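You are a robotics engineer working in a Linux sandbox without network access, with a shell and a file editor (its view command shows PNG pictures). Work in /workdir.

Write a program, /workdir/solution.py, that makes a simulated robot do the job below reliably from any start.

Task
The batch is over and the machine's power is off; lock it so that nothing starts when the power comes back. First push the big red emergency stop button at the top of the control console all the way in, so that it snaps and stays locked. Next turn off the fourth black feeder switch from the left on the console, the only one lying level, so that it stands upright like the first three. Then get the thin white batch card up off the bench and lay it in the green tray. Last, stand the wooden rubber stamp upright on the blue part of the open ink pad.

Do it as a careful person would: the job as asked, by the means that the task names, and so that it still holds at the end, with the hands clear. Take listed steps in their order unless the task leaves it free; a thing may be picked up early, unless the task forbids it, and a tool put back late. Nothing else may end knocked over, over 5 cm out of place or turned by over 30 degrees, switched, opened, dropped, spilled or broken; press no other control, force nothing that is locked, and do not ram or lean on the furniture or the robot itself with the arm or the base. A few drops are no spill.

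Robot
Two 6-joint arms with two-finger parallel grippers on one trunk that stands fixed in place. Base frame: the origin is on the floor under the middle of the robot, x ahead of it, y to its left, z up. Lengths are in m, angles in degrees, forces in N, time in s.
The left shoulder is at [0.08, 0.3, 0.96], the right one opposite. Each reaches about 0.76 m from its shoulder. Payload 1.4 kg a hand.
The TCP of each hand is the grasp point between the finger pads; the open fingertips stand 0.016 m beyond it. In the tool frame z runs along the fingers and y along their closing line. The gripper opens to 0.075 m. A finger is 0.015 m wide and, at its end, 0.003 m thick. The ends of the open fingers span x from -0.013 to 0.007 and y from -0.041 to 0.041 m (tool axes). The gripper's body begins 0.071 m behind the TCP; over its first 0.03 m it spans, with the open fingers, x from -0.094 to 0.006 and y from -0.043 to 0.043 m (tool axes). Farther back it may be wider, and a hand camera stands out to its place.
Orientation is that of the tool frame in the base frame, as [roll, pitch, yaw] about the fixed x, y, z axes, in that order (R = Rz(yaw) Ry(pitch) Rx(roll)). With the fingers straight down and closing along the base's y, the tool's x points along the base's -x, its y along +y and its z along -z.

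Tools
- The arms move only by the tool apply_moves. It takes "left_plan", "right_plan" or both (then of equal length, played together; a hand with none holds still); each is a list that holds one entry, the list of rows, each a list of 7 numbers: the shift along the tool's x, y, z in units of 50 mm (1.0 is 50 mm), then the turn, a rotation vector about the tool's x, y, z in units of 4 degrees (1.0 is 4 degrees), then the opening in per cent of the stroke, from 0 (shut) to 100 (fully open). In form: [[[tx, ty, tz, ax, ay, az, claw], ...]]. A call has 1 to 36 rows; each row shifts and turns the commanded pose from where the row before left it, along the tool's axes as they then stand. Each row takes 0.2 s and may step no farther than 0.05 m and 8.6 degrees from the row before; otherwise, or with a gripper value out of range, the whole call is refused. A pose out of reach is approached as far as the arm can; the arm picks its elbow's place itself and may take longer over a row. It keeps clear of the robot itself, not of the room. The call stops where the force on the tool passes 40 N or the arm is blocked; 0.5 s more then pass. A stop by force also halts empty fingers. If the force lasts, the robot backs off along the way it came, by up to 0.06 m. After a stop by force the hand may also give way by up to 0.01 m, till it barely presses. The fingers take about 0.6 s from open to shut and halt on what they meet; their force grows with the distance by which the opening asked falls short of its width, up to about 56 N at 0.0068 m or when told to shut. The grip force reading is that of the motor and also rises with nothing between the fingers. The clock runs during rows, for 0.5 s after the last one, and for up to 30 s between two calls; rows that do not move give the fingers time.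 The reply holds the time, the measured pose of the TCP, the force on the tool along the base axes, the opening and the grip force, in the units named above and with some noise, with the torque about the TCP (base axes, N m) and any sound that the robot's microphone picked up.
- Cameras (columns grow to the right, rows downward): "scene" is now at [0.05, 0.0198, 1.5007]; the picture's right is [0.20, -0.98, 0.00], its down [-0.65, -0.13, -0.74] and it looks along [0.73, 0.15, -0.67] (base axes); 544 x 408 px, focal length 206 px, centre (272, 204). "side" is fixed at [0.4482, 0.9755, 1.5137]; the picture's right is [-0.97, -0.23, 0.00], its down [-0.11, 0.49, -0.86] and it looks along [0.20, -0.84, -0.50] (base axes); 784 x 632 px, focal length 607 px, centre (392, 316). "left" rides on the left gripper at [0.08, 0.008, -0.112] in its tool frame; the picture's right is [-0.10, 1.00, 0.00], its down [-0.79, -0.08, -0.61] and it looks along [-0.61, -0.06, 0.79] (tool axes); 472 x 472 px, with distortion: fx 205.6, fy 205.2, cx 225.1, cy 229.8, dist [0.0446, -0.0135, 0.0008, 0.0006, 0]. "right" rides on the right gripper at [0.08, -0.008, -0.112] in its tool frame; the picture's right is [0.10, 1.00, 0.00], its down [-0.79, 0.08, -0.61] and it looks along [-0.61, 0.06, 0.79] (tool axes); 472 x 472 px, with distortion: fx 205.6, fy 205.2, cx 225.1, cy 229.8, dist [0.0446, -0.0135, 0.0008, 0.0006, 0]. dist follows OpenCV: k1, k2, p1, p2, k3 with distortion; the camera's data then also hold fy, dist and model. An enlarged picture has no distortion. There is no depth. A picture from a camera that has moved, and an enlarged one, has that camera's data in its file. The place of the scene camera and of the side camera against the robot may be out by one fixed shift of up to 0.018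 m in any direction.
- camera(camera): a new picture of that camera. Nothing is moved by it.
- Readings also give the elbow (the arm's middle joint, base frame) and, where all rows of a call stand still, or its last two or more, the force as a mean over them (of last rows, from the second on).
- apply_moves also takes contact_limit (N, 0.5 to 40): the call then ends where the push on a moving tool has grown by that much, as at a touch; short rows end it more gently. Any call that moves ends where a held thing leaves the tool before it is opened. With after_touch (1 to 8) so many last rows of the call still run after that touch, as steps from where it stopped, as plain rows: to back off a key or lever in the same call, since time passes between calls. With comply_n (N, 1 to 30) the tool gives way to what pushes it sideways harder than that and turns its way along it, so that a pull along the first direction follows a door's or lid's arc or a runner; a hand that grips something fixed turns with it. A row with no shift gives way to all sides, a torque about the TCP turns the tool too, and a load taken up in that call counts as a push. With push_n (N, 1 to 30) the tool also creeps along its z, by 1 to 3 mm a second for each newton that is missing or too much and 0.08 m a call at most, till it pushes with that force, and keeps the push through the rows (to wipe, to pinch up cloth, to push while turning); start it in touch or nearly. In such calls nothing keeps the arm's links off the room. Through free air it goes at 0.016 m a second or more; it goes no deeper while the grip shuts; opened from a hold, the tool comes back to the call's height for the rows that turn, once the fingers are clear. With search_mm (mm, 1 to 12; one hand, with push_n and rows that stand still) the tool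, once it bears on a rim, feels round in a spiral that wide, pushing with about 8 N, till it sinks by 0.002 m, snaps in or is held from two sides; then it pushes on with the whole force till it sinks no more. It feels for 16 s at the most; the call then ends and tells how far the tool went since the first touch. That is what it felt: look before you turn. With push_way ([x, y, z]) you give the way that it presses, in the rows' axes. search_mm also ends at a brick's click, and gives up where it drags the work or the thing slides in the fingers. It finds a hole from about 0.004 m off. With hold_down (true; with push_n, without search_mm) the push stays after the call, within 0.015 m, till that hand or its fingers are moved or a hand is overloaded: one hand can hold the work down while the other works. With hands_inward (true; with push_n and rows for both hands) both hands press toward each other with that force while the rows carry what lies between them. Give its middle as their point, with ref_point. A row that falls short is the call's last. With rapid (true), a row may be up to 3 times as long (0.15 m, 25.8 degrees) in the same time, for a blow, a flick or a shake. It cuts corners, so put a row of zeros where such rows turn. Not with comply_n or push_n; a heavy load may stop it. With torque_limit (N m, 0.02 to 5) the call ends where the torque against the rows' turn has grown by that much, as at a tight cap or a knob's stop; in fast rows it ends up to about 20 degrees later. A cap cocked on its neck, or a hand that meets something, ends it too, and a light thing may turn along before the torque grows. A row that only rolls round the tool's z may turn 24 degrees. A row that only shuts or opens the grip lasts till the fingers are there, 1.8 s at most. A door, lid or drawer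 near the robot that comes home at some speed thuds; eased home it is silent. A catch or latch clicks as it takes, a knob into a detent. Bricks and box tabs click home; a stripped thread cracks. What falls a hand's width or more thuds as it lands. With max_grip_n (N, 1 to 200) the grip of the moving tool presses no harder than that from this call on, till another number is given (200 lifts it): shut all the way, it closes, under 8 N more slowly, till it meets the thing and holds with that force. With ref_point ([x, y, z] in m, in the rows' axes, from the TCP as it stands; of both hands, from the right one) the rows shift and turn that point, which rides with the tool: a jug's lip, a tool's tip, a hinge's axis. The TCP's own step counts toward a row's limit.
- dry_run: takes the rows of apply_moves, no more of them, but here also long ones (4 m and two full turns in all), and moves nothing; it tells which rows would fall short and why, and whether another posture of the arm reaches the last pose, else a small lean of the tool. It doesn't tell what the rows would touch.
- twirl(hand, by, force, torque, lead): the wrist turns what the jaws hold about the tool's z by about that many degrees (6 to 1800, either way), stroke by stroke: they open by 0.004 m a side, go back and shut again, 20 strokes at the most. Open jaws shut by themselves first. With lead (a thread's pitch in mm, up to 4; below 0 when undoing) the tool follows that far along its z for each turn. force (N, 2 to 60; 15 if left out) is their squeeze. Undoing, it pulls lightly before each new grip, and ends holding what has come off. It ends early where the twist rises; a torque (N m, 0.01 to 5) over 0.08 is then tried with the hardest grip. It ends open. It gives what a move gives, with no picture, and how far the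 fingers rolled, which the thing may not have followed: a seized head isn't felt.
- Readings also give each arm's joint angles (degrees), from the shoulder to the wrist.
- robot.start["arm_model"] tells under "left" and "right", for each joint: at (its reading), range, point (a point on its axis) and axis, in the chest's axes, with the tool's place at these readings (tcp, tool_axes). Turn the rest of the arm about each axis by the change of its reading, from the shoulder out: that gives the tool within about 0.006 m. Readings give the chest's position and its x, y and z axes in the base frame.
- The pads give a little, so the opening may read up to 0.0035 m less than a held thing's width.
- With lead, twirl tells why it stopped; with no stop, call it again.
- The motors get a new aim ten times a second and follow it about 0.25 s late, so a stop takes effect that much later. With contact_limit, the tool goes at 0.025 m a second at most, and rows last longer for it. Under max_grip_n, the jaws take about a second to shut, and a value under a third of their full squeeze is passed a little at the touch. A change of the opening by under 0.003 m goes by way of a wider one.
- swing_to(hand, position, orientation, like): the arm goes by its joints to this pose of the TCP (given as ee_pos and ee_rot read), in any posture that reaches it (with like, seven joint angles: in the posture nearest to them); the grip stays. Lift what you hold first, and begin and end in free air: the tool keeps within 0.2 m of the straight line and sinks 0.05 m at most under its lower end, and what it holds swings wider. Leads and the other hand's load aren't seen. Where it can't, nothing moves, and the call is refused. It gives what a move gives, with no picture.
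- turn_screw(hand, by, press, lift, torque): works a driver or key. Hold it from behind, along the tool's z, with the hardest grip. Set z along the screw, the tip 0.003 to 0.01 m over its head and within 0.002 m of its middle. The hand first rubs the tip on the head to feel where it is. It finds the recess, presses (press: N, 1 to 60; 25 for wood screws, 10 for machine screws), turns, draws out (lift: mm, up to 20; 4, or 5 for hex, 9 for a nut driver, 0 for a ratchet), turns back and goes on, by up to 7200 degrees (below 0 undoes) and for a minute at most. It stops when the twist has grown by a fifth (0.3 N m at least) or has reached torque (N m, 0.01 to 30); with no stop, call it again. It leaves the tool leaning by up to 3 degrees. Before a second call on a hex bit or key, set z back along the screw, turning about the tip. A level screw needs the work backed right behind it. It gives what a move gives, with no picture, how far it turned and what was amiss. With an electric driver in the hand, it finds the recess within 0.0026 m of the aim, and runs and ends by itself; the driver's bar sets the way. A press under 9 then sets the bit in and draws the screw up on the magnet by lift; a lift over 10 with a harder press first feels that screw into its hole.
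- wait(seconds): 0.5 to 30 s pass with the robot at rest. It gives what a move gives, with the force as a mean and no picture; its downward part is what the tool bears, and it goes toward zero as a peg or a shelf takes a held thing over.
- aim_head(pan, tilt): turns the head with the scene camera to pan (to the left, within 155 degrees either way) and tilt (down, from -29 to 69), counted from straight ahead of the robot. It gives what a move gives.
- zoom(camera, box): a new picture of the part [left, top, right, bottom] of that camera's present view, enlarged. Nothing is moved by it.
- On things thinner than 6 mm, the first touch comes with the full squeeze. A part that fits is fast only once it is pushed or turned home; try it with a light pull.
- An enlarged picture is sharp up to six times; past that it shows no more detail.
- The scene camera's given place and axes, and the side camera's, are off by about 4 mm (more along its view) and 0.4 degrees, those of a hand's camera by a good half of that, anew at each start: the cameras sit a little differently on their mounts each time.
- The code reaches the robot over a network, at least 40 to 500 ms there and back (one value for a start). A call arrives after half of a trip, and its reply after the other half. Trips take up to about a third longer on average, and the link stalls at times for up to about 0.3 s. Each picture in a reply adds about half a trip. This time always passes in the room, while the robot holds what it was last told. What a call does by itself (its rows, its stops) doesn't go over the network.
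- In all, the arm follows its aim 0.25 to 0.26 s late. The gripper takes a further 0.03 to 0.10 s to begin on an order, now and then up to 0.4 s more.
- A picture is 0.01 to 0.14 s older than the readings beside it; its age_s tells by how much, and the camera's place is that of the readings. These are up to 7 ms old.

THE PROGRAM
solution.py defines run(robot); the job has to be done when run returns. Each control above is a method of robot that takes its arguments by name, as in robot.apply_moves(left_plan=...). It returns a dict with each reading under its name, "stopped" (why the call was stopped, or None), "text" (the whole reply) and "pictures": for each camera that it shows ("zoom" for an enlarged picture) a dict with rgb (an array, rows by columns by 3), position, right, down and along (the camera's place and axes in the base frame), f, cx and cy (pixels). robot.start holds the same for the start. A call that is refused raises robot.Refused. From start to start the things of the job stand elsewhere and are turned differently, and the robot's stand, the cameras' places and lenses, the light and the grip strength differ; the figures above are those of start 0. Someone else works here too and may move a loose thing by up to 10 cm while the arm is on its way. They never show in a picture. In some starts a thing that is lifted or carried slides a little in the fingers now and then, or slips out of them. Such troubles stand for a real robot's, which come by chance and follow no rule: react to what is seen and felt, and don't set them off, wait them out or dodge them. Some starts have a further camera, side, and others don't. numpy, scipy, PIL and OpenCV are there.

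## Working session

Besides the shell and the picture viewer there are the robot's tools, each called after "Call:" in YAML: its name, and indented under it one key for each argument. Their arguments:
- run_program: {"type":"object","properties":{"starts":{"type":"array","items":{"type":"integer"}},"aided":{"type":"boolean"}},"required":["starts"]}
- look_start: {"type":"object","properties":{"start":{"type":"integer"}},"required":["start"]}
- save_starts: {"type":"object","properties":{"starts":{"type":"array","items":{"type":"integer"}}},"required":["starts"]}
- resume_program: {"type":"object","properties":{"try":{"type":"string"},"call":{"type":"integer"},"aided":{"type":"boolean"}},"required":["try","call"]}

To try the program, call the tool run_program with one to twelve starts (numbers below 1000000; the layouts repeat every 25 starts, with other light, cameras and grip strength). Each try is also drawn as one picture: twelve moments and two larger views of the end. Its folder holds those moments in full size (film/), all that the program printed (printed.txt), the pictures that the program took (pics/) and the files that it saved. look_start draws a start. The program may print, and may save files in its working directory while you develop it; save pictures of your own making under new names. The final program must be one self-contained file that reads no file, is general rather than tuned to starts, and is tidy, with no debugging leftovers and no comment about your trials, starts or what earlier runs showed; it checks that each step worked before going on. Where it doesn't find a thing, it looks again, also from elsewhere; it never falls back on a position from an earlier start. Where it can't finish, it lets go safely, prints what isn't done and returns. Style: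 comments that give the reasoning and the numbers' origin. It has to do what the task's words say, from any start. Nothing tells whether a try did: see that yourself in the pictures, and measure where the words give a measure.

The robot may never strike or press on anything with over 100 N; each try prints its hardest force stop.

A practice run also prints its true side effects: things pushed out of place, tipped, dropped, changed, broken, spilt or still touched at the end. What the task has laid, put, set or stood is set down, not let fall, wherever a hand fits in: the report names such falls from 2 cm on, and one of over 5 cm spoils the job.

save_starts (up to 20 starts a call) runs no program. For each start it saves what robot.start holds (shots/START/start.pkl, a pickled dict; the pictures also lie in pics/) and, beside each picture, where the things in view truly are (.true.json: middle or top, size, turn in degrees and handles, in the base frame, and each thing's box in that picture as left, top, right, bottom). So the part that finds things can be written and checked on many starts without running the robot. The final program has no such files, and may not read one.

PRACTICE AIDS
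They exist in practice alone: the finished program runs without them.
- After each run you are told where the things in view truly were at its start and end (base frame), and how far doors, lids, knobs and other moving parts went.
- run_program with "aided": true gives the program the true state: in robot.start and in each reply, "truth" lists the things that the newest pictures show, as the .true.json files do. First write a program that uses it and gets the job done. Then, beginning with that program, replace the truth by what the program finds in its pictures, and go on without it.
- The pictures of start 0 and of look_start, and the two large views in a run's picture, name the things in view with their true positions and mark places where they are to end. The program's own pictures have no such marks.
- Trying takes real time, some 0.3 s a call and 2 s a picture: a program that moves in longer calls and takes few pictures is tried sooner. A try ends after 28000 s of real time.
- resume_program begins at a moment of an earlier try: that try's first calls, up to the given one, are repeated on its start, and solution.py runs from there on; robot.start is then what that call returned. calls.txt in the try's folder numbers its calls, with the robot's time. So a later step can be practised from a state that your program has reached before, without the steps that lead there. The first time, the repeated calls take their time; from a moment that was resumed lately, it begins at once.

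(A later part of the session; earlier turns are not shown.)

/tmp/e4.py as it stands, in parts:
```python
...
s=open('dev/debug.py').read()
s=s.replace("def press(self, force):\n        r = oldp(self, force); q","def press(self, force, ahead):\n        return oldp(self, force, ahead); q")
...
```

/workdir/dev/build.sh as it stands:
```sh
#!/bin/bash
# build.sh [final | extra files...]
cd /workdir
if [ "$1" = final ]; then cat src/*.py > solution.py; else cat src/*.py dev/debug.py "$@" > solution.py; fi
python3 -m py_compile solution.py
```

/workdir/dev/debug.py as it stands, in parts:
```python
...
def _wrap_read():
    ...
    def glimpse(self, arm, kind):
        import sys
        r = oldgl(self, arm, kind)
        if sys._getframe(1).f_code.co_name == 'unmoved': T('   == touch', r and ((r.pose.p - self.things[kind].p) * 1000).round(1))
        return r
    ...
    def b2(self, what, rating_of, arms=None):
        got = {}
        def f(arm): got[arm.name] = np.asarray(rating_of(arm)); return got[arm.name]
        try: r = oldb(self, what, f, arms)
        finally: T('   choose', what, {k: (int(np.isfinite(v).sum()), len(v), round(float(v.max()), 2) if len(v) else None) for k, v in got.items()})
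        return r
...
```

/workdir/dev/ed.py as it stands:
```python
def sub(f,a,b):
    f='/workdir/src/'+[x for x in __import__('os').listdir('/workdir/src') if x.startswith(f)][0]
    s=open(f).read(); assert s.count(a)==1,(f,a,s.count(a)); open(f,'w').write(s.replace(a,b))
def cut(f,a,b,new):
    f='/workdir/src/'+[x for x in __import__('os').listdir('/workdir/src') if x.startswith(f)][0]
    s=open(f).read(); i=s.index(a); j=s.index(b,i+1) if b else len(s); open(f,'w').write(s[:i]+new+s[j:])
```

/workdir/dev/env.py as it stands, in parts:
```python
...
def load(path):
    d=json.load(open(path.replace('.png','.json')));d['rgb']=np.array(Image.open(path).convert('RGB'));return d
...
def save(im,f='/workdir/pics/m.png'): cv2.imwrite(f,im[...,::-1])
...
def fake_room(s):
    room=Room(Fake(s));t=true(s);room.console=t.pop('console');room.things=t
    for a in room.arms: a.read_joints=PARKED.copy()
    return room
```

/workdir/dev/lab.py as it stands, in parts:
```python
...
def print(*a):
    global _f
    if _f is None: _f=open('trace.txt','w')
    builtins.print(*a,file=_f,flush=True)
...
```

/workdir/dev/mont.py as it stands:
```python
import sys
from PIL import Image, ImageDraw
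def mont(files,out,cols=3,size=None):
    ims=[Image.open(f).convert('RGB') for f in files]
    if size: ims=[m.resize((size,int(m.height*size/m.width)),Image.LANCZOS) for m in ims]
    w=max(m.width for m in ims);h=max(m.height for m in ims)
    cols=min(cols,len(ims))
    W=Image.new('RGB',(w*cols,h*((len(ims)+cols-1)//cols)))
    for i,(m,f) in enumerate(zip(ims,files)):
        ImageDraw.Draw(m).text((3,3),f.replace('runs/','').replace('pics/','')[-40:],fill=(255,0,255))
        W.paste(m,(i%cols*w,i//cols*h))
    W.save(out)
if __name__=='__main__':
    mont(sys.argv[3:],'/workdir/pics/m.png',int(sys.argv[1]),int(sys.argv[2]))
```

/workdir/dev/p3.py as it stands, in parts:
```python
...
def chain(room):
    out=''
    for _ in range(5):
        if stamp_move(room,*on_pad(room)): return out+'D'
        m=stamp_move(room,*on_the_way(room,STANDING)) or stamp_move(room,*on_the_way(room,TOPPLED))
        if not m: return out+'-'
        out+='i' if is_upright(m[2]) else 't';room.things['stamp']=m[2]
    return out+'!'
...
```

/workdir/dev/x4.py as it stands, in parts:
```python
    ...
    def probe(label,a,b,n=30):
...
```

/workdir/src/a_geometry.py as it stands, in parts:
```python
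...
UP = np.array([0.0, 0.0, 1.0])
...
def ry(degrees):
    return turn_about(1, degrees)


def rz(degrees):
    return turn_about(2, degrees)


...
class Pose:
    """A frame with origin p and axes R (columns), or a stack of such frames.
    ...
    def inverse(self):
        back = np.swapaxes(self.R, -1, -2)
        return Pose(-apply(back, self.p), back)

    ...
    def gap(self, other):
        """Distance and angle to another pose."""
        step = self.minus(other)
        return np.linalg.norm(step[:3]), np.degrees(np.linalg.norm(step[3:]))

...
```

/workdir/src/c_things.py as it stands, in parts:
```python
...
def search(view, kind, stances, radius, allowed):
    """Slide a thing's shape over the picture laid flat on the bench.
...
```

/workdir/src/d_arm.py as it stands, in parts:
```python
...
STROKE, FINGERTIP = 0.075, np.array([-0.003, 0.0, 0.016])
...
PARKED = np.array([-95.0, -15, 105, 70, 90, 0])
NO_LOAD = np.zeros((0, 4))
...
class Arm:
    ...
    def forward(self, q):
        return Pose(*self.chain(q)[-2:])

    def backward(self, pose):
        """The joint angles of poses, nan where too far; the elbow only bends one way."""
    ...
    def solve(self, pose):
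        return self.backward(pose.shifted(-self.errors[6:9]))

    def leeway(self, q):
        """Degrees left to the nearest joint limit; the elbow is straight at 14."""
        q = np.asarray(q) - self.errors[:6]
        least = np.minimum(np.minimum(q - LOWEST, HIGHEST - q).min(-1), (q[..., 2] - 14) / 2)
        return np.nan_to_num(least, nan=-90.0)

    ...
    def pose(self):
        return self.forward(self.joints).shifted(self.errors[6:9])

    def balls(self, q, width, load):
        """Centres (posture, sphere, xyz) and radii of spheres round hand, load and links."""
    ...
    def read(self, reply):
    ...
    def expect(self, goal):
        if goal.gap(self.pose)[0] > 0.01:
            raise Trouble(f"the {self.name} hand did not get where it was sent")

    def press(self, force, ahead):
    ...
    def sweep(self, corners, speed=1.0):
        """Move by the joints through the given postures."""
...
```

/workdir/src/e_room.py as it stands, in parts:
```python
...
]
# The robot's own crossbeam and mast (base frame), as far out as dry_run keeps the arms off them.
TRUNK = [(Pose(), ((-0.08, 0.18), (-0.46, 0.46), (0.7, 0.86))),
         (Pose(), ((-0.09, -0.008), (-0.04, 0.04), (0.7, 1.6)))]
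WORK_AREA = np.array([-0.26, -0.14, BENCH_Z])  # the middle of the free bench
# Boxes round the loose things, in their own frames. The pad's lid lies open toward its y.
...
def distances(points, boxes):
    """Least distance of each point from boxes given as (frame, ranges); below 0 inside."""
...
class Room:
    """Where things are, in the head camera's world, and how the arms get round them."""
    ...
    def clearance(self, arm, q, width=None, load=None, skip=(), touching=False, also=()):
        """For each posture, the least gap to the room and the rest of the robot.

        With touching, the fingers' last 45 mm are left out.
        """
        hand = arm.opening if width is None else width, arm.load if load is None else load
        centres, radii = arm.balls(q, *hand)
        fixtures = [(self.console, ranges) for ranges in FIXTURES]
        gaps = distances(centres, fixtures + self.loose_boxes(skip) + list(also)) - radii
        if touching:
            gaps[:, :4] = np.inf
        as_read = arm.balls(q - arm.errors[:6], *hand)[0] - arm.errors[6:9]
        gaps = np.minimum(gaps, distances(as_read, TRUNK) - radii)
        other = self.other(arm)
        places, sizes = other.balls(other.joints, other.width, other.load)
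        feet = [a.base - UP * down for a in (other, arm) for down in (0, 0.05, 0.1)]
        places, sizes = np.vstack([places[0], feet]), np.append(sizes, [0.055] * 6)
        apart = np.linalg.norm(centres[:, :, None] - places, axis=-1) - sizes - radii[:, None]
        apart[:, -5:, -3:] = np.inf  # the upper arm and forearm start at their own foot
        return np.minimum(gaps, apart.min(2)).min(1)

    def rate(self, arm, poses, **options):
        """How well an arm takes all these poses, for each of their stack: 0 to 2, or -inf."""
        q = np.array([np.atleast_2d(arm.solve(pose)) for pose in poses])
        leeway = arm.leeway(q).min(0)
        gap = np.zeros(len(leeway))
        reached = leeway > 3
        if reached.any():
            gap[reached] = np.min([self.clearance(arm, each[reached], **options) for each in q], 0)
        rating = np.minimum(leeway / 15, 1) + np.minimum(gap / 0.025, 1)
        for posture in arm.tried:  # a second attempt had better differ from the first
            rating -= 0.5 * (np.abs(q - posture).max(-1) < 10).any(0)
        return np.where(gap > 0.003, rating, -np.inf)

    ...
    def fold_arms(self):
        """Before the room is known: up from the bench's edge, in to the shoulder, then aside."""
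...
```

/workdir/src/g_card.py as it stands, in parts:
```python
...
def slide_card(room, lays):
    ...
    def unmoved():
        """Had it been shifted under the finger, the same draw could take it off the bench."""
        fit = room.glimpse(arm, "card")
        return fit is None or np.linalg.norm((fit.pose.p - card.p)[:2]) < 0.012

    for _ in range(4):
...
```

View /workdir/start0/pics/000_side.png

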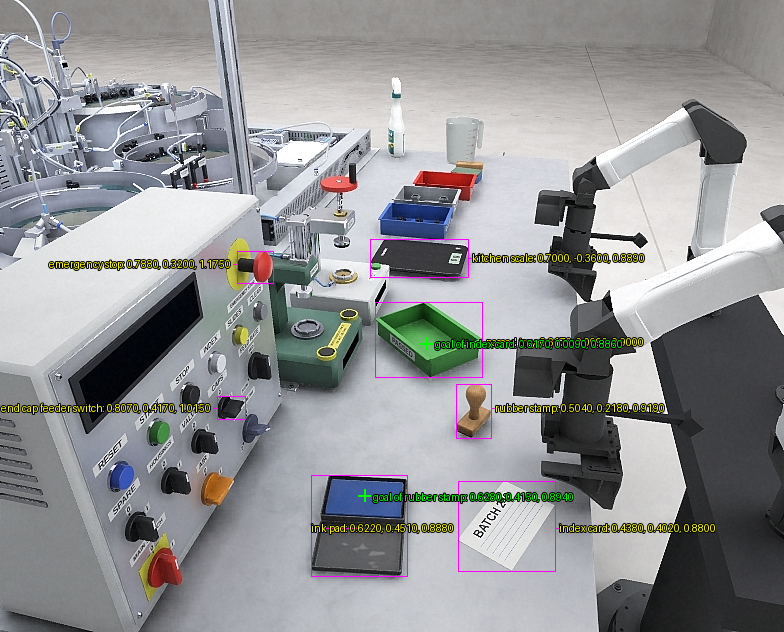

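```bash
cd /workdir && cat dev/x4.py | head -40; grep -m3 dry_run runs/019_start4/calls.txt | cut -c1-300; head -c 700 runs/019_start4/printed.txt
```

```text
import re
def run(robot):
    room=Room(robot);room.fold_arms()
    arm=room.arms[1]
    def probe(label,a,b,n=30):
        ways=[a]+[a.nudged(b.minus(a)*k/n) for k in range(1,n+1)]
        rows=[];last=arm.aim
        for p in ways:
            s=last.inverse()*p;rows.append([float(v) for v in (*s.p/0.05,*Rotation.from_matrix(s.R).as_rotvec(degrees=True)/4,30)]);last=p
        t=robot.dry_run(right_plan=[rows])['text']
        m=re.search(r'row (\d+)',t)
        k=int(m.group(1))-1 if m else None
        print(label,k,k is not None and ways[k].p,t[:170].replace('\n',' '))
        if k:
            c,r=arm.balls(arm.backward(ways[k]),0.024,NO_LOAD);c=c[0]
            print('    lowest over platform',min([(round(p[2]-x,3),i) for i,(p,x) in enumerate(zip(c,r)) if p[0]-x<0.17],default=None),'nearest front',min([(round(p[0]-x,3),i) for i,(p,x) in enumerate(zip(c,r)) if p[2]-x<0.85],default=None),'pole',min([(round(np.hypot(p[0],p[1])-x,3),i,p) for i,(p,x) in enumerate(zip(c,r))]))
    start=Pose([0.2,-0.05,1.05],rz(60)@ry(170));arm.sweep([np.append(60,PARKED[1:]),arm.backward(start)])
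    down=rz(70)@ry(175)
    probe('down',Pose([0.14,-0.03,0.97],down),Pose([0.14,-0.03,0.79],down))
    probe('front',Pose([0.30,-0.05,0.80],down),Pose([0.12,-0.05,0.80],down))
    for z in (0.95,1.1):
        probe('pole',Pose([0.16,0.0,z],rz(90)@ry(170)),Pose([-0.05,0.0,z],rz(90)@ry(170)))
    for yaw,roll in ((30,-90),(30,90),(10,-90),(50,90)):
        R=rz(yaw)@ry(96)@rz(roll)
        probe('pinch %d %d'%(yaw,roll),Pose([0.4,0.1,0.885],R),Pose([0.19,0.1,0.885],R))
        probe('pinchdown %d %d'%(yaw,roll),Pose([0.25,0.1,0.97],R),Pose([0.25,0.1,0.82],R))
7 18.4 s dry_run
8 18.5 s dry_run
9 18.6 s dry_run
down 16 [ 0.14  -0.03   0.874] right hand would fall short: row 17, 18, 19, 20, 21, 22, 23, 24, 25, 26, 27, 28, 29, 30, 31 (row 17: the arm would meet the robot's body; short by 0.003 m and 0.0 degrees
    lowest over platform (np.float64(0.857), 0) nearest front None pole (np.float64(0.095), 12, array([ 0.1201, -0.0116,  0.9612]))
front 13 [ 0.222 -0.05   0.8  ] right hand would fall short: row 14, 15, 16, 17, 18, 19, 20, 21, 22, 23, 24, 25, 26, 27, 28, 29, 30, 31 (row 14: the arm would meet the robot's body; short by 0.004 m and
    lowest over platform (np.float64(0.993), 26) nearest front (np.float64(0.184), 8) pole (np.float64(0.173), 24, array([ 0.1772, -0.1109,  1.1228]))
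pole 17 [0.0
```

```bash
cd /workdir && cat > dev/x5.py <<'EOF'
import re
def run(robot):
    room=Room(robot);room.fold_arms()
    arm=room.arms[0];rng=np.random.default_rng(1)
    qc=np.array([0,-5,95,40,90,0.]);arm.sweep([np.append(0,PARKED[1:]),qc]);qc=arm.backward(arm.aim)
    out=[]
    while len(out)<420:
        kind=len(out)%3
        R=rz(rng.uniform(-100,100))@ry(rng.uniform(90,115) if kind<2 else rng.uniform(90,180))@rz(rng.choice([90,-90]) if kind<2 else rng.uniform(-110,110))
        p=[rng.uniform(0.16,0.38),rng.uniform(-0.3,0.7),rng.uniform(0.88,1.0)]
        q=arm.backward(Pose(p,R))
        if arm.leeway(q)<2: continue
        c,r=arm.balls(q,0.024,NO_LOAD);c=c[0]
        if (distances(c,TRUNK)-r).min()<0.01: continue
        feet=np.array([a.base-UP*d for a in room.arms for d in (0,0.05,0.1)]+[arm.base+t*(arm.chain(q)[0]-arm.base) for t in (0.3,0.6)])
        if (np.linalg.norm(c[:-5,None]-feet,axis=-1)-0.055-r[:-5,None]).min()>(0.01 if len(out)%7 else 0.06): continue
        ts=np.r_[np.linspace(0,0.6,9)[1:],np.linspace(0.6,1,29)[1:]]
        path=qc+ts[:,None]*(q-qc);rows=[];last=arm.aim
        for x in path:
            P=arm.forward(x);s=last.inverse()*P;rows.append([float(v) for v in (*s.p/0.05,*Rotation.from_matrix(s.R).as_rotvec(degrees=True)/4,32)]);last=P
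        try: t=robot.dry_run(left_plan=[rows])['text']
        except robot.Refused as e: t='refused %s'%e
        out.append((path,t))
    _pickle.dump(out,open('probe.pkl','wb'))
EOF
dev/build.sh dev/x5.py
```

```text
(no output)
```

Call:
run_program:
  starts: [0]
  aided: true

```text
start 0: the program ran to its end; ended at 151 s after 427 calls; force stops 0; side effects: none; picture: runs/028_start0/film.png
truly, at the start (base frame, m): emergency stop middle [0.788, 0.32, 1.175], slid to 0.0 (shut 0.0, open 0.008); end cap feeder switch middle [0.807, 0.417, 1.015], turned to 90.0 degrees (shut 0.0, open 90.0); index card middle [0.438, 0.402, 0.88], turned -113.0 degrees; passed tray middle [0.617, 0.009, 0.9], turned 137.0 degrees; rubber stamp middle [0.504, 0.218, 0.919], turned 67.0 degrees; ink pad top [0.628, 0.415, 0.894], turned 9.0 degrees; tools drawer middle [0.581, 0.32, 0.766], slid to 0.0 (shut 0.0, open 0.4); ink pad middle [0.622, 0.451, 0.888], turned 9.0 degrees; keys drawer middle [0.581, 0.32, 0.651], slid to 0.0 (shut 0.0, open 0.4); kitchen scale middle [0.7, -0.36, 0.889], turned -90.0 degrees
truly, at the end (base frame, m): emergency stop middle [0.788, 0.32, 1.175], slid to 0.0 (shut 0.0, open 0.008); end cap feeder switch middle [0.807, 0.417, 1.015], turned to 90.0 degrees (shut 0.0, open 90.0); index card middle [0.438, 0.402, 0.88], turned -113.0 degrees; passed tray middle [0.617, 0.009, 0.9], turned 137.0 degrees; rubber stamp middle [0.504, 0.218, 0.919], turned 67.0 degrees; ink pad top [0.628, 0.415, 0.894], turned 9.0 degrees; ink pad middle [0.622, 0.451, 0.888], turned 9.0 degrees; tools drawer middle [0.581, 0.32, 0.766], slid to 0.0 (shut 0.0, open 0.4); clear button middle [0.812, 0.285, 1.085], slid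 to -0.0 (shut 0.0, open 0.004); feed rate knob middle [0.808, 0.32, 1.015], turned to 0.0 degrees (shut -120.0, open 120.0); slides button middle [0.812, 0.351, 1.085], slid to -0.0 (shut 0.0, open 0.004); left press button middle [0.762, 0.166, 0.945], slid to -0.0 (shut 0.0, open 0.004); index button middle [0.812, 0.417, 1.085], slid to -0.0 (shut 0.0, open 0.004); pressure regulator middle [0.808, 0.36, 0.932], turned to 120.0 degrees (shut -120.0, open 120.0); stop button middle [0.812, 0.483, 1.085], slid to -0.0 (shut 0.0, open 0.004); valve body feeder switch middle [0.807, 0.483, 1.015], turned to 0.0 degrees (shut 0.0, open 90.0)
truly, parts that move: emergency stop slides from 0 (shut) to 8 (open) mm: 0 at the start, 0 to 0 on the way, 0 at the end; end cap feeder switch turns from 0 (shut) to 90 (open) degrees: 90 at the start, 90 to 90 on the way, 90 at the end; tools drawer slides from 0 (shut) to 400 (open) mm: 0 at the start, 0 to 0 on the way, 0 at the end; keys drawer slides from 0 (shut) to 400 (open) mm: 0 at the start, 0 to 0 on the way, 0 at the end; clear button slides from 0 (shut) to 4 (open) mm: -0 at the start, -0 to -0 on the way, -0 at the end; feed rate knob turns from -120 (shut) to 120 (open) degrees: 0 at the start, 0 to 0 on the way, 0 at the end; slides button slides from 0 (shut) to 4 (open) mm: -0 at the start, -0 to -0 on the way, -0 at the end; left press button slides from 0 (shut) to 4 (open) mm: -0 at the start, -0 to -0 on the way, -0 at the end
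```

```bash
cd /workdir && cat > dev/b2.py <<'EOF'
exec(open('/workdir/dev/env.py').read())
import re,collections
D=pickle.load(open('/workdir/runs/028_start0/probe.pkl','rb'));room=fake_room(0);arm=room.arms[0]
OK=[];BAD=[]
for path,t in D:
    m=re.search(r'\(row (\d+): ([^;]*)',t)
    if t.startswith('refused'): BAD.append((None,t[:60]));continue
    k=int(m.group(1))-1 if m else len(path)
    OK+=list(path[8:k])
    if m: BAD.append((path[k],m.group(2)))
if __name__=='__main__':
  print(collections.Counter(b[1] for b in BAD),len(OK))
  for q,why in BAD[:70]:
    if q is None: continue
    c,rad=arm.balls(q,0.024,NO_LOAD);c=c[0]
    feet=np.array([a.base-UP*dn for a in room.arms for dn in (0,0.05,0.1)]+[arm.base+t*(arm.chain(q)[0]-arm.base) for t in (0.3,0.6)])
    ap=(np.linalg.norm(c[:,None]-feet,axis=-1)-0.055-rad[:,None])[:-5]
    i=np.unravel_index(ap.argmin(),ap.shape);b=room.arms[i[1] in (3,4,5)].base
    loc=(c[i[0]]-b)@(rz(arm.side*q[0]) if b[1]>0 else np.eye(3))
    print(why[-9:],'gap %.3f'%ap.min(),int(i[0]),int(i[1]),(loc*1000).round(0),int(q[1]),int(q[2]))
EOF
python3 dev/b2.py | sed 's/  */ /g' | awk 'NR==1{print;next}{printf "%s | ",$0; if(NR%2)print ""}'
```

```text
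Counter({"the arm would meet the robot's body": 21, 'the arm would meet the other arm': 3}) 11483
ot's body gap 0.000 22 7 [ -8. 0. 263.] -5 142 | ot's body gap -0.002 22 7 [-71. -0. 248.] -20 147 | 
ot's body gap -0.006 22 7 [-202. 0. 142.] -57 137 | ot's body gap -0.000 22 7 [-17. 0. 261.] -8 133 | 
ot's body gap -0.002 22 7 [-90. 0. 240.] -24 139 | ot's body gap -0.012 17 0 [73. 0. 40.] -62 170 | 
ot's body gap 0.001 22 7 [ 22. 0. 264.] 0 134 | ot's body gap 0.006 22 7 [196. -0. 196.] 41 120 | 
ot's body gap -0.002 22 7 [-69. 0. 248.] -19 142 | other arm gap 0.000 19 4 [ 72. -11. -30.] 48 95 | 
ot's body gap -0.001 22 7 [-46. -0. 255.] -14 140 | ot's body gap 0.006 22 7 [191. -0. 201.] 40 110 | 
ot's body gap 0.002 22 7 [ 60. -0. 261.] 8 139 | ot's body gap -0.002 22 7 [-67. 0. 249.] -19 144 | 
other arm gap 0.007 22 7 [222. 0. 170.] 49 58 | ot's body gap 0.001 22 7 [ 26. -0. 264.] 1 137 | 
ot's body gap -0.003 22 7 [-115. -0. 227.] -30 140 | ot's body gap -0.007 19 0 [65. -6. 19.] -13 140 | 
ot's body gap -0.001 22 7 [-56. -0. 253.] -16 133 | ot's body gap -0.001 19 0 [68. 29. 4.] 8 137 | 
ot's body gap -0.004 22 7 [-125. -0. 220.] -33 137 | other arm gap -0.019 15 4 [ 54. 29. -48.] 53 92 | 
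ot's body gap -0.005 22 7 [-166. 0. 187.] -44 143 | ot's body gap 0.001 22 7 [ 30. 0. 264.] 2 139 | 
```

```bash
cd /workdir && sed -i 's/c\[:-5,None\]/c[:-6,None]/; s/r\[:-5,None\]/r[:-6,None]/; s/(0.01 if len(out)%7 else 0.06)/(0.005 if len(out)%7 else 0.04)/; s/<420/<600/' dev/x5.py && dev/build.sh dev/x5.py
```

```text
(no output)
```

Call:
run_program:
  starts: [10]
  aided: true

```text
start 10: the program ran to its end; ended at 73 s after 607 calls; force stops 0; side effects: none; picture: runs/029_start10/film.png
truly, at the start (base frame, m): emergency stop middle [0.791, 0.253, 1.175], slid to 0.0 (shut 0.0, open 0.008); end cap feeder switch middle [0.736, 0.335, 1.015], turned to 90.0 degrees (shut 0.0, open 90.0); index card middle [0.533, 0.035, 0.88], turned 19.0 degrees; passed tray middle [0.718, -0.091, 0.9], turned -142.0 degrees; rubber stamp middle [0.682, 0.174, 0.919], turned -149.0 degrees; ink pad top [0.482, 0.223, 0.894], turned -34.0 degrees; ink pad middle [0.502, 0.253, 0.888], turned -34.0 degrees; main switch middle [0.606, 0.465, 0.932], turned to 0.0 degrees (shut 0.0, open 90.0); spare housing feeder switch middle [0.596, 0.475, 1.015], turned to 0.0 degrees (shut 0.0, open 90.0); main housing feeder switch middle [0.642, 0.429, 1.015], turned to 0.0 degrees (shut 0.0, open 90.0); reset button middle [0.599, 0.479, 1.085], slid to -0.0 (shut 0.0, open 0.004); air shut-off valve middle [0.692, 0.381, 0.932], turned to 90.0 degrees (shut 0.0, open 90.0); start button middle [0.646, 0.432, 1.085], slid to -0.0 (shut 0.0, open 0.004); valve body feeder switch middle [0.689, 0.382, 1.015], turned to 0.0 degrees (shut 0.0, open 90.0); stop button middle [0.692, 0.385, 1.085], slid to -0.0 (shut 0.0, open 0.004)
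truly, at the end (base frame, m): emergency stop middle [0.791, 0.253, 1.175], slid to 0.0 (shut 0.0, open 0.008); end cap feeder switch middle [0.736, 0.335, 1.015], turned to 90.0 degrees (shut 0.0, open 90.0); index card middle [0.533, 0.035, 0.88], turned 19.0 degrees; passed tray middle [0.718, -0.091, 0.9], turned -142.0 degrees; rubber stamp middle [0.682, 0.174, 0.919], turned -149.0 degrees; ink pad top [0.482, 0.223, 0.894], turned -34.0 degrees; ink pad middle [0.502, 0.253, 0.888], turned -34.0 degrees; reset button middle [0.599, 0.479, 1.085], slid to -0.0 (shut 0.0, open 0.004); start button middle [0.646, 0.432, 1.085], slid to -0.0 (shut 0.0, open 0.004); spare housing feeder switch middle [0.596, 0.475, 1.015], turned to 0.0 degrees (shut 0.0, open 90.0); main housing feeder switch middle [0.642, 0.429, 1.015], turned to 0.0 degrees (shut 0.0, open 90.0); stop button middle [0.692, 0.385, 1.085], slid to -0.0 (shut 0.0, open 0.004); valve body feeder switch middle [0.689, 0.382, 1.015], turned to 0.0 degrees (shut 0.0, open 90.0); main switch middle [0.606, 0.465, 0.932], turned to 0.0 degrees (shut 0.0, open 90.0); index button middle [0.739, 0.339, 1.085], slid to -0.0 (shut 0.0, open 0.004); air shut-off valve middle [0.692, 0.381, 0.932], turned to 90.0 degrees (shut 0.0, open 90.0)
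truly, parts that move: emergency stop slides from 0 (shut) to 8 (open) mm: 0 at the start, 0 to 0 on the way, 0 at the end; end cap feeder switch turns from 0 (shut) to 90 (open) degrees: 90 at the start, 90 to 90 on the way, 90 at the end; main switch turns from 0 (shut) to 90 (open) degrees: 0 at the start, 0 to 0 on the way, 0 at the end; spare housing feeder switch turns from 0 (shut) to 90 (open) degrees: 0 at the start, 0 to 0 on the way, 0 at the end; main housing feeder switch turns from 0 (shut) to 90 (open) degrees: 0 at the start, 0 to 0 on the way, 0 at the end; reset button slides from 0 (shut) to 4 (open) mm: -0 at the start, -0 to -0 on the way, -0 at the end; air shut-off valve turns from 0 (shut) to 90 (open) degrees: 90 at the start, 90 to 90 on the way, 90 at the end; start button slides from 0 (shut) to 4 (open) mm: -0 at the start, -0 to -0 on the way, -0 at the end
```

```bash
cd /workdir && cat > dev/b2.py <<'EOF'
exec(open('/workdir/dev/env.py').read())
import re,collections
D=pickle.load(open('/workdir/runs/028_start0/probe.pkl','rb'))+pickle.load(open('/workdir/runs/029_start10/probe.pkl','rb'));room=fake_room(0);arm=room.arms[0]
OK=[];BAD=[]
for path,t in D:
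    m=re.search(r'\(row (\d+): ([^;]*)',t)
    if t.startswith('refused'): continue
    k=int(m.group(1))-1 if m else len(path)
    OK+=list(path[8:k])
    if m: BAD.append((path[k],m.group(2)))
OK=np.array(OK);QB=np.array([b[0] for b in BAD])
def gaps(q):
    c,rad=arm.balls(q,0.024,NO_LOAD)
    feet=np.array([a.base-UP*dn for a in room.arms for dn in (0,0.05,0.1)])
    ap=(np.linalg.norm(c[:,:,None]-feet,axis=-1)-0.055-rad[:,None])[:,:-6]
    return c,ap
if __name__=='__main__':
  print(collections.Counter(b[1] for b in BAD),len(OK))
  c,ap=gaps(QB);g=ap.reshape(len(ap),-1);i,j=np.unravel_index(g.argmin(1),ap.shape[1:]);g=g.min(1)
  co,apo=gaps(OK);go=apo.reshape(len(apo),-1);io,jo=np.unravel_index(go.argmin(1),apo.shape[1:]);go=go.min(1)
  for ball in sorted(set(i)):
    for own in (True,False):
      s=(i==ball)&((j<3)==own);so=(io==ball)&((jo<3)==own)
      if s.any(): print('ball',ball,'own' if own else 'other',s.sum(),'bad gaps pct',(np.percentile(g[s],[0,25,50,75,95,100])*1000).round(0),'least ok',(np.percentile(go[so],[0,5])*1000).round(0) if so.any() else None)
  im=np.full((500,1500,3),255,np.uint8)
  def plot(C,Q,col,sel,rad):
    for cc,q in zip(C[sel],Q[sel]):
      for k,(b,turn) in enumerate(((arm.base,rz(arm.side*q[0])),(room.arms[1].base,np.eye(3)))):
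        l=(cc[19]-b)@turn
        if np.linalg.norm(l)<0.2:
          if k==0:
            cv2.circle(im,(int(100+l[0]*2000),int(250-l[1]*2000)),rad,col,-1);cv2.circle(im,(int(600+np.hypot(l[0],l[1])*2000),int(300-l[2]*2000)),rad,col,-1)
          else: cv2.circle(im,(int(1100+np.hypot(l[0],l[1])*2000),int(300-l[2]*2000)),rad,col,-1)
  plot(co,OK,(150,200,150),io==19,1);plot(c,QB,(255,0,0),i==19,2)
  for x,y in ((100,250),(600,300),(1100,300)):
    for r in (0.05,0.075,0.1): cv2.circle(im,(x,y),int(r*2000),(0,0,255),1)
  save(im)
EOF
python3 dev/b2.py | sed 's/  */ /g'
```

```text
Counter({"the arm would meet the robot's body": 309, 'the arm would meet the other arm': 85}) 24179
ball 5 own 2 bad gaps pct [21. 21. 22. 22. 22. 22.] least ok [25. 32.]
ball 10 other 4 bad gaps pct [ 0. 4. 6. 13. 30. 35.] least ok [ 6. 13.]
ball 12 own 1 bad gaps pct [15. 15. 15. 15. 15. 15.] least ok [ 0. 13.]
ball 13 own 8 bad gaps pct [-1. 10. 20. 23. 24. 24.] least ok [-4. 10.]
ball 14 own 10 bad gaps pct [ 8. 13. 20. 22. 32. 35.] least ok [12. 21.]
ball 14 other 3 bad gaps pct [2. 3. 5. 6. 7. 7.] least ok [-12. -1.]
ball 15 own 8 bad gaps pct [ 1. 21. 26. 28. 47. 55.] least ok [2. 9.]
ball 15 other 26 bad gaps pct [-23. -15. 1. 21. 47. 52.] least ok [-13. 18.]
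ball 17 own 7 bad gaps pct [-12. -10. -9. -4. -0. 0.] least ok [-43. -10.]
ball 17 other 15 bad gaps pct [-32. -20. -12. -3. 23. 33.] least ok [-21. 26.]
ball 18 own 2 bad gaps pct [-12. -8. -4. 1. 4. 5.] least ok [-12. -5.]
ball 19 own 256 bad gaps pct [-17. 3. 6. 10. 16. 29.] least ok [-40. 7.]
ball 19 other 29 bad gaps pct [-34. -22. -14. 2. 12. 27.] least ok [-25. 10.]
ball 20 other 23 bad gaps pct [-33. -17. -3. 6. 23. 41.] least ok [-24. 3.]
```

View /workdir/pics/m.png

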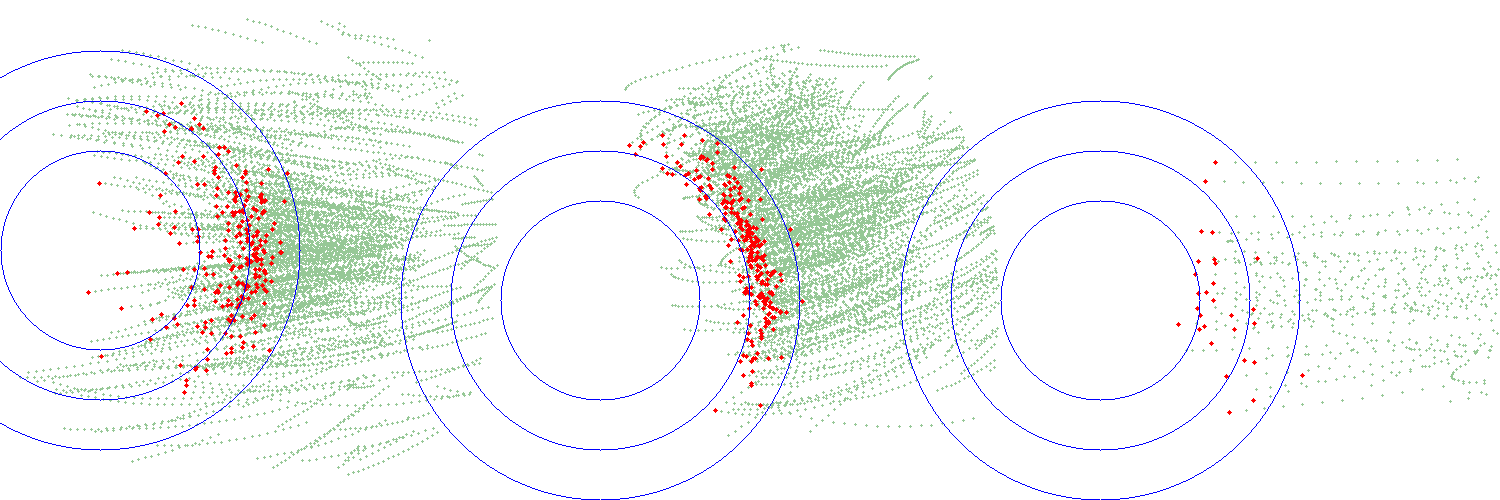

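```bash
cd /workdir && cat > dev/b3.py <<'EOF'
__name__='x'
exec(open('/workdir/dev/b2.py').read())
other=room.arms[1]
def model(q,r0,r1):
    c,rad=arm.balls(q,0.024,NO_LOAD)
    g=(distances(c,TRUNK)-rad).min(1)
    pl,sz=other.balls(other.joints,0.075,NO_LOAD)
    feet=[a.base-UP*d for a in (other,arm) for d in (0,0.05,0.1)]
    pl=np.vstack([pl[0],feet]);sz=np.append(sz,[r1]*3+[r0]*3)
    ap=np.linalg.norm(c[:,:,None]-pl,axis=-1)-sz-rad[:,None]
    ap[:,-5:,-3:]=np.inf
    return np.minimum(g,ap.min((1,2))),ap,c
for r0,r1 in ((0.055,0.055),(0.065,0.065),(0.07,0.07),(0.075,0.075),(0.08,0.08)):
    gb,ap,c=model(QB,r0,r1);go=model(OK[::3],r0,r1)[0]
    print(r0,'missed',(gb>0.003).sum(),'of',len(gb),'false alarm %.3f'%(go<0.003).mean())
gb,ap,c=model(QB,0.07,0.07)
for k in np.flatnonzero(gb>0.003):
    i,j=np.unravel_index(ap[k].argmin(),ap[k].shape);rad=arm.balls(QB[k],0.024,NO_LOAD)[1]
    t=distances(c[k],TRUNK)-rad
    print(BAD[k][1][-9:],'%.3f'%gb[k],int(i),int(j),c[k][i].round(3),QB[k].round(0),'trunk %.3f'%t.min(),int(t.argmin()))
EOF
python3 dev/b3.py | sed 's/  */ /g'
```

```text
0.055 missed 226 of 394 false alarm 0.026
0.065 missed 50 of 394 false alarm 0.067
0.07 missed 29 of 394 false alarm 0.092
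0.075 missed 15 of 394 false alarm 0.123
0.08 missed 6 of 394 false alarm 0.152
ot's body 0.020 10 28 [ 0.106 -0.199 0.953] [ 84. 42. 121. -71. 100. -87.] trunk 0.024 13
ot's body 0.025 15 31 [0.105 0.174 0.94 ] [ 81. 9. 138. 71. 127. -88.] trunk 0.025 14
ot's body 0.012 19 31 [0.155 0.29 0.995] [ 21. 18. 131. 78. 159. 39.] trunk 0.080 13
ot's body 0.011 15 31 [0.103 0.203 0.949] [ 83. 8. 143. 76. 131. -90.] trunk 0.027 14
ot's body 0.005 14 31 [0.088 0.397 0.949] [-80. -6. 145. 71. 62. 80.] trunk 0.029 1
ot's body 0.016 15 31 [0.138 0.219 0.958] [ 52. 9. 138. 80. 116. -92.] trunk 0.035 0
ot's body 0.008 19 31 [0.099 0.256 1.038] [ 96. -24. 140. 62. 149. 6.] trunk 0.017 20
ot's body 0.005 19 31 [0.108 0.28 1.04 ] [-10. -18. 137. 68. 47. -2.] trunk 0.073 0
ot's body 0.009 13 31 [0.136 0.334 1.025] [-28. -54. 142. 71. 67. -94.] trunk 0.073 1
ot's body 0.007 5 31 [0.142 0.263 0.998] [ 47. -56. 140. 72. 109. -20.] trunk 0.088 1
ot's body 0.014 19 31 [0.127 0.345 1.025] [ 3. -3. 141. 61. 167. 11.] trunk 0.095 13
ot's body 0.008 13 31 [0.148 0.318 1.013] [-29. -38. 142. 74. 57. -79.] trunk 0.057 1
ot's body 0.008 14 31 [0.076 0.402 0.953] [-102. 7. 144. 74. 49. 104.] trunk 0.021 1
ot's body 0.004 19 31 [0.135 0.327 1.01 ] [ 7. -10. 138. 56. 140. 8.] trunk 0.064 1
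ot's body 0.007 19 31 [0.025 0.208 0.988] [ 80. -3. 135. 67. 115. 44.] trunk 0.007 1
ot's body 0.020 14 31 [0.129 0.391 0.94 ] [-69. 6. 143. 69. 50. 94.] trunk 0.022 15
ot's body 0.007 15 31 [0.062 0.195 0.935] [ 91. 2. 144. 70. 114. -79.] trunk 0.007 0
ot's body 0.008 13 31 [0.14 0.32 1.023] [-30. -57. 145. 66. 64. -67.] trunk 0.075 1
ot's body 0.003 13 31 [0.121 0.236 1.005] [ 62. -53. 148. 63. 116. -24.] trunk 0.061 1
ot's body 0.005 19 31 [0.102 0.258 1.034] [ 79. -26. 136. 62. 141. 11.] trunk 0.078 20
ot's body 0.013 14 31 [0.16 0.339 0.94 ] [-31. 9. 142. 74. 57. 84.] trunk 0.023 11
ot's body 0.005 14 31 [0.083 0.398 0.945] [-84. -2. 145. 72. 60. 77.] trunk 0.030 1
ot's body 0.006 5 31 [0.141 0.3 1.012] [ 28. -53. 136. 83. 93. -87.] trunk 0.098 1
ot's body 0.010 15 31 [0.072 0.195 0.95 ] [ 81. -10. 145. 70. 110. -75.] trunk 0.017 0
ot's body 0.006 14 31 [0.073 0.399 0.941] [-90. -3. 146. 71. 59. 76.] trunk 0.027 1
ot's body 0.008 13 31 [0.145 0.345 1.002] [-43. -43. 146. 66. 58. -78.] trunk 0.048 1
ot's body 0.005 19 31 [0.09 0.24 1.026] [ 82. -12. 134. 69. 144. 22.] trunk 0.062 20
ot's body 0.003 19 32 [0.146 0.329 0.931] [-19. -50. 158. 21. 76. -2.] trunk 0.051 19
ot's body 0.008 15 31 [0.073 0.197 0.946] [ 87. -4. 145. 71. 117. -78.] trunk 0.021 0
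```

```bash
cd /workdir && cat > dev/e12.py <<'EOF'
from ed import *
cut('e_', '''        as_read = arm.balls(q - arm.errors[:6], *hand)[0] - arm.errors[6:9]''', '''    def rate(self''', '''        # The robot keeps clear of itself by its readings, and will not go where they meet.
        other = self.other(arm)
        centres = arm.balls(q - arm.errors[:6], *hand)[0] - arm.errors[6:9]
        places, sizes = other.balls(other.read_joints, other.width, other.load)
        feet = [a.base - UP * down for a in (other, arm) for down in (0, 0.05, 0.1)]
        places = np.vstack([places[0] - other.errors[6:9], feet])
        sizes = np.append(sizes, [FOOT_RADIUS] * 6)
        apart = np.linalg.norm(centres[:, :, None] - places, axis=-1) - sizes - radii[:, None]
        apart[:, -5:, -3:] = np.inf  # the upper arm and forearm start at their own foot
        return np.min([gaps, distances(centres, TRUNK) - radii, apart.min(2)], axis=(0, 2))

''')
sub('e_', '''# The robot's own crossbeam and mast (base frame), as far out as dry_run keeps the arms off them.
''', '''# The robot's own crossbeam and mast (base frame) and the arms' feet, as far out as dry_run
# keeps the arms off them.
''')
sub('e_', '''WORK_AREA = np''', '''FOOT_RADIUS = 0.072
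WORK_AREA = np''')
sub('d_', '''        if goal.gap(self.pose)[0] > 0.01:
''', '''        if goal.gap(self.pose)[0] > 0.01:
            self.tried.append(self.solve(goal))
''')
sub('g_', '''        return fit is None or np.linalg.norm((fit.pose.p - card.p)[:2]) < 0.012
''', '''        return fit is None or np.hypot(*(fit.pose.p + behind - arm.pose(FINGERTIP))[:2]) < 0.012
''')
EOF
cd dev && python3 e12.py && cd .. && sed -i "s/T('   == touch', r and ((r.pose.p - self.things\[kind\].p) \* 1000).round(1))/T('   == touch', r and ((r.pose.p + 0.02 * self.console.R[:, 0] - arm.pose(FINGERTIP)) * 1000).round(1))/" dev/debug.py && grep -c 'r.pose.p + 0.02' dev/debug.py
for s in 75 64; do echo "--- $s"; grep -B7 'does not find' runs/027_start$s/trace.txt | grep -e surprise -e sight -e 'fit #' -e '!!' | sed 's/  */ /g' | cut -c1-120; done
```

```text
1
--- 75
 fit #34 pale agree 0.34 n 48
 fit #35 pale agree 0.20 n 30
 sight card None True
!! Trouble the left hand does not find the card where it was
 sight card None True
!! Trouble the left hand does not find the card where it was
--- 64
 fit #29 pale agree 0.87 n 124
 fit #30 pale agree 0.63 n 80
 surprise 14.1 [36. 55.4 -0.2] [ 0. -0.5 -0.1]
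 sight card (array([ 0.3855, -0.0198, 0.8816]), -63, '') True
!! Trouble the right hand does not find the card where it was
```

```bash
cd /workdir && grep -v -e learn runs/027_start75/trace.txt | sed -n '/choose the card/,$p' | sed 's/  */ /g; s/ lag .*//' | grep -v -e 'tray' -e ' pad' -e stamp -e green -e blue -e wood | head -52 | cut -c1-110
```

```text
 choose the card {'left': (151, 195, 1.83), 'right': (0, 195, -inf)}
 148.6 l sweep<travel<take 20 p [0.453 0.406 0.9607]
 search card f 205 score 0.60 [0.4338 0.4085 0.8785] -114
 search card f 393 score 0.56 [0.4338 0.4065 0.8785] -114
 fit #21 pale agree 0.86 n 159
 fit #22 pale agree 0.48 n 85
 surprise 0.5 [-4.3 -1.2 -0.7] [-0.4 0.4 0.6]
 sight card (array([0.4372, 0.4084, 0.8785]), -113, '') False
 152.3 l line<slide_card<move_card 4 p [0.4535 0.4075 0.9196]
 search card f 205 score 0.59 [0.4372 0.4104 0.8785] -114
 search card f 323 score 0.57 [0.4372 0.4104 0.8785] -114
 fit #23 pale agree 0.87 n 145
 fit #24 pale agree 0.49 n 77
 surprise 0.5 [-0. 2.3 0.6] [-0.1 -0.1 0.2]
 sight card (array([0.4372, 0.4094, 0.8785]), -113, '') False
 155.4 l line<draw<slide_card 1 p [0.452 0.4088 0.9096]
 157.6 l line<draw<slide_card 6 p [0.4533 0.4094 0.8945]
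 search card f 205 score 0.46 [0.4352 0.4114 0.8785] -114
 search card f 268 score 0.43 [0.4352 0.4114 0.8785] -114
 fit #25 pale agree 0.95 n 126
 fit #26 pale agree 0.49 n 61
 == touch [ 0.3 0.7 -2.1]
 172.0 l line<draw<slide_card 52 p [0.3769 0.2971 0.8961]
 174.4 l line<draw<slide_card 7 p [0.362 0.2862 0.8962]
 176.8 l line<draw<slide_card 7 p [0.361 0.2873 0.9284]
 search card f 205 score 0.60 [0.3482 0.2937 0.8785] -114
 search card f 331 score 0.57 [0.3482 0.2917 0.8785] -114
 fit #27 pale agree 0.88 n 154
 fit #28 pale agree 0.48 n 78
 surprise 0.9 [-2.9 4.8 1. ] [-0.3 0.1 -0.2]
 sight card (array([0.345 , 0.293 , 0.8785]), -113, '') True
 183.1 l sweep<travel<park 17 p [0.0494 0.5412 1.0315]
 search card f 215 score 0.63 [0.3456 0.2941 0.8785] -114
 search card f 1070 score 0.56 [0.3456 0.2941 0.8785] -114
 fit #29 pale agree 0.90 n 134
 fit #30 pale agree 0.44 n 66
 note card [0.3449 0.2934 0.8785] -114 console frame [-0.4727 -0.0327] -114 
 == pinch left angle 150 pitch 18 roll 90 bite 0.022 turn 0 inset 0.015 rating 2.29
 198.7 l sweep<travel<take 31 p [0.2657 0.2602 0.9528]
 search card f 205 score 0.25 [0.3709 0.3474 0.8785] -114
 search card f 575 score 0.25 [0.3709 0.3474 0.8785] -114
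 fit #34 pale agree 0.34 n 48
 fit #35 pale agree 0.20 n 30
 search card f 205 score 0.20 [0.4709 0.2154 0.8785] -108
 search card f 786 score 0.19 [0.5049 0.2134 0.8785] 78
 search card f 205 score 0.18 [0.3549 0.3094 0.8785] -114
 search card f 551 score 0.15 [0.3489 0.2914 0.8785] -108
 sight card None True
!! Trouble the left hand does not find the card where it was
 210.9 l sweep<travel<park 29 p [0.0503 0.5405 1.0313]
 search card f 215 score 0.63 [0.3456 0.2941 0.8785] -114
 search card f 1070 score 0.56 [0.3456 0.2941 0.8785] -114
```

```bash
cd /workdir && grep -e '== pinch' -e 'sight card' runs/027_start75/trace.txt | tail -9 | cut -c1-120; python3 dev/mont.py 3 450 runs/027_start75/fit34.jpg $(ls runs/027_start75/pics/*_left.png | awk -F/ '{n=substr($NF,1,3)+0; if(n>110) print}' | head -5)
```

```text
   sight card None True
   == pinch left angle 150 pitch 18 roll 90 bite 0.022 turn 0 inset 0.015 rating 1.79
   sight card None True
   == pinch left angle 150 pitch 18 roll 90 bite 0.022 turn 0 inset 0.015 rating 1.29
   sight card (array([0.344 , 0.2929, 0.8785]), -114, '') False
   == pinch right angle 150 pitch 18 roll -90 bite 0.022 turn 20 inset 0.015 rating 1.87
   sight card (array([0.3445, 0.2927, 0.8785]), -113, '') False
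   == pinch right angle 130 pitch 12 roll 90 bite 0.017 turn 0 inset 0.018 rating 2.30
   sight card (array([0.3472, 0.2955, 0.8785]), -94, '') False
```

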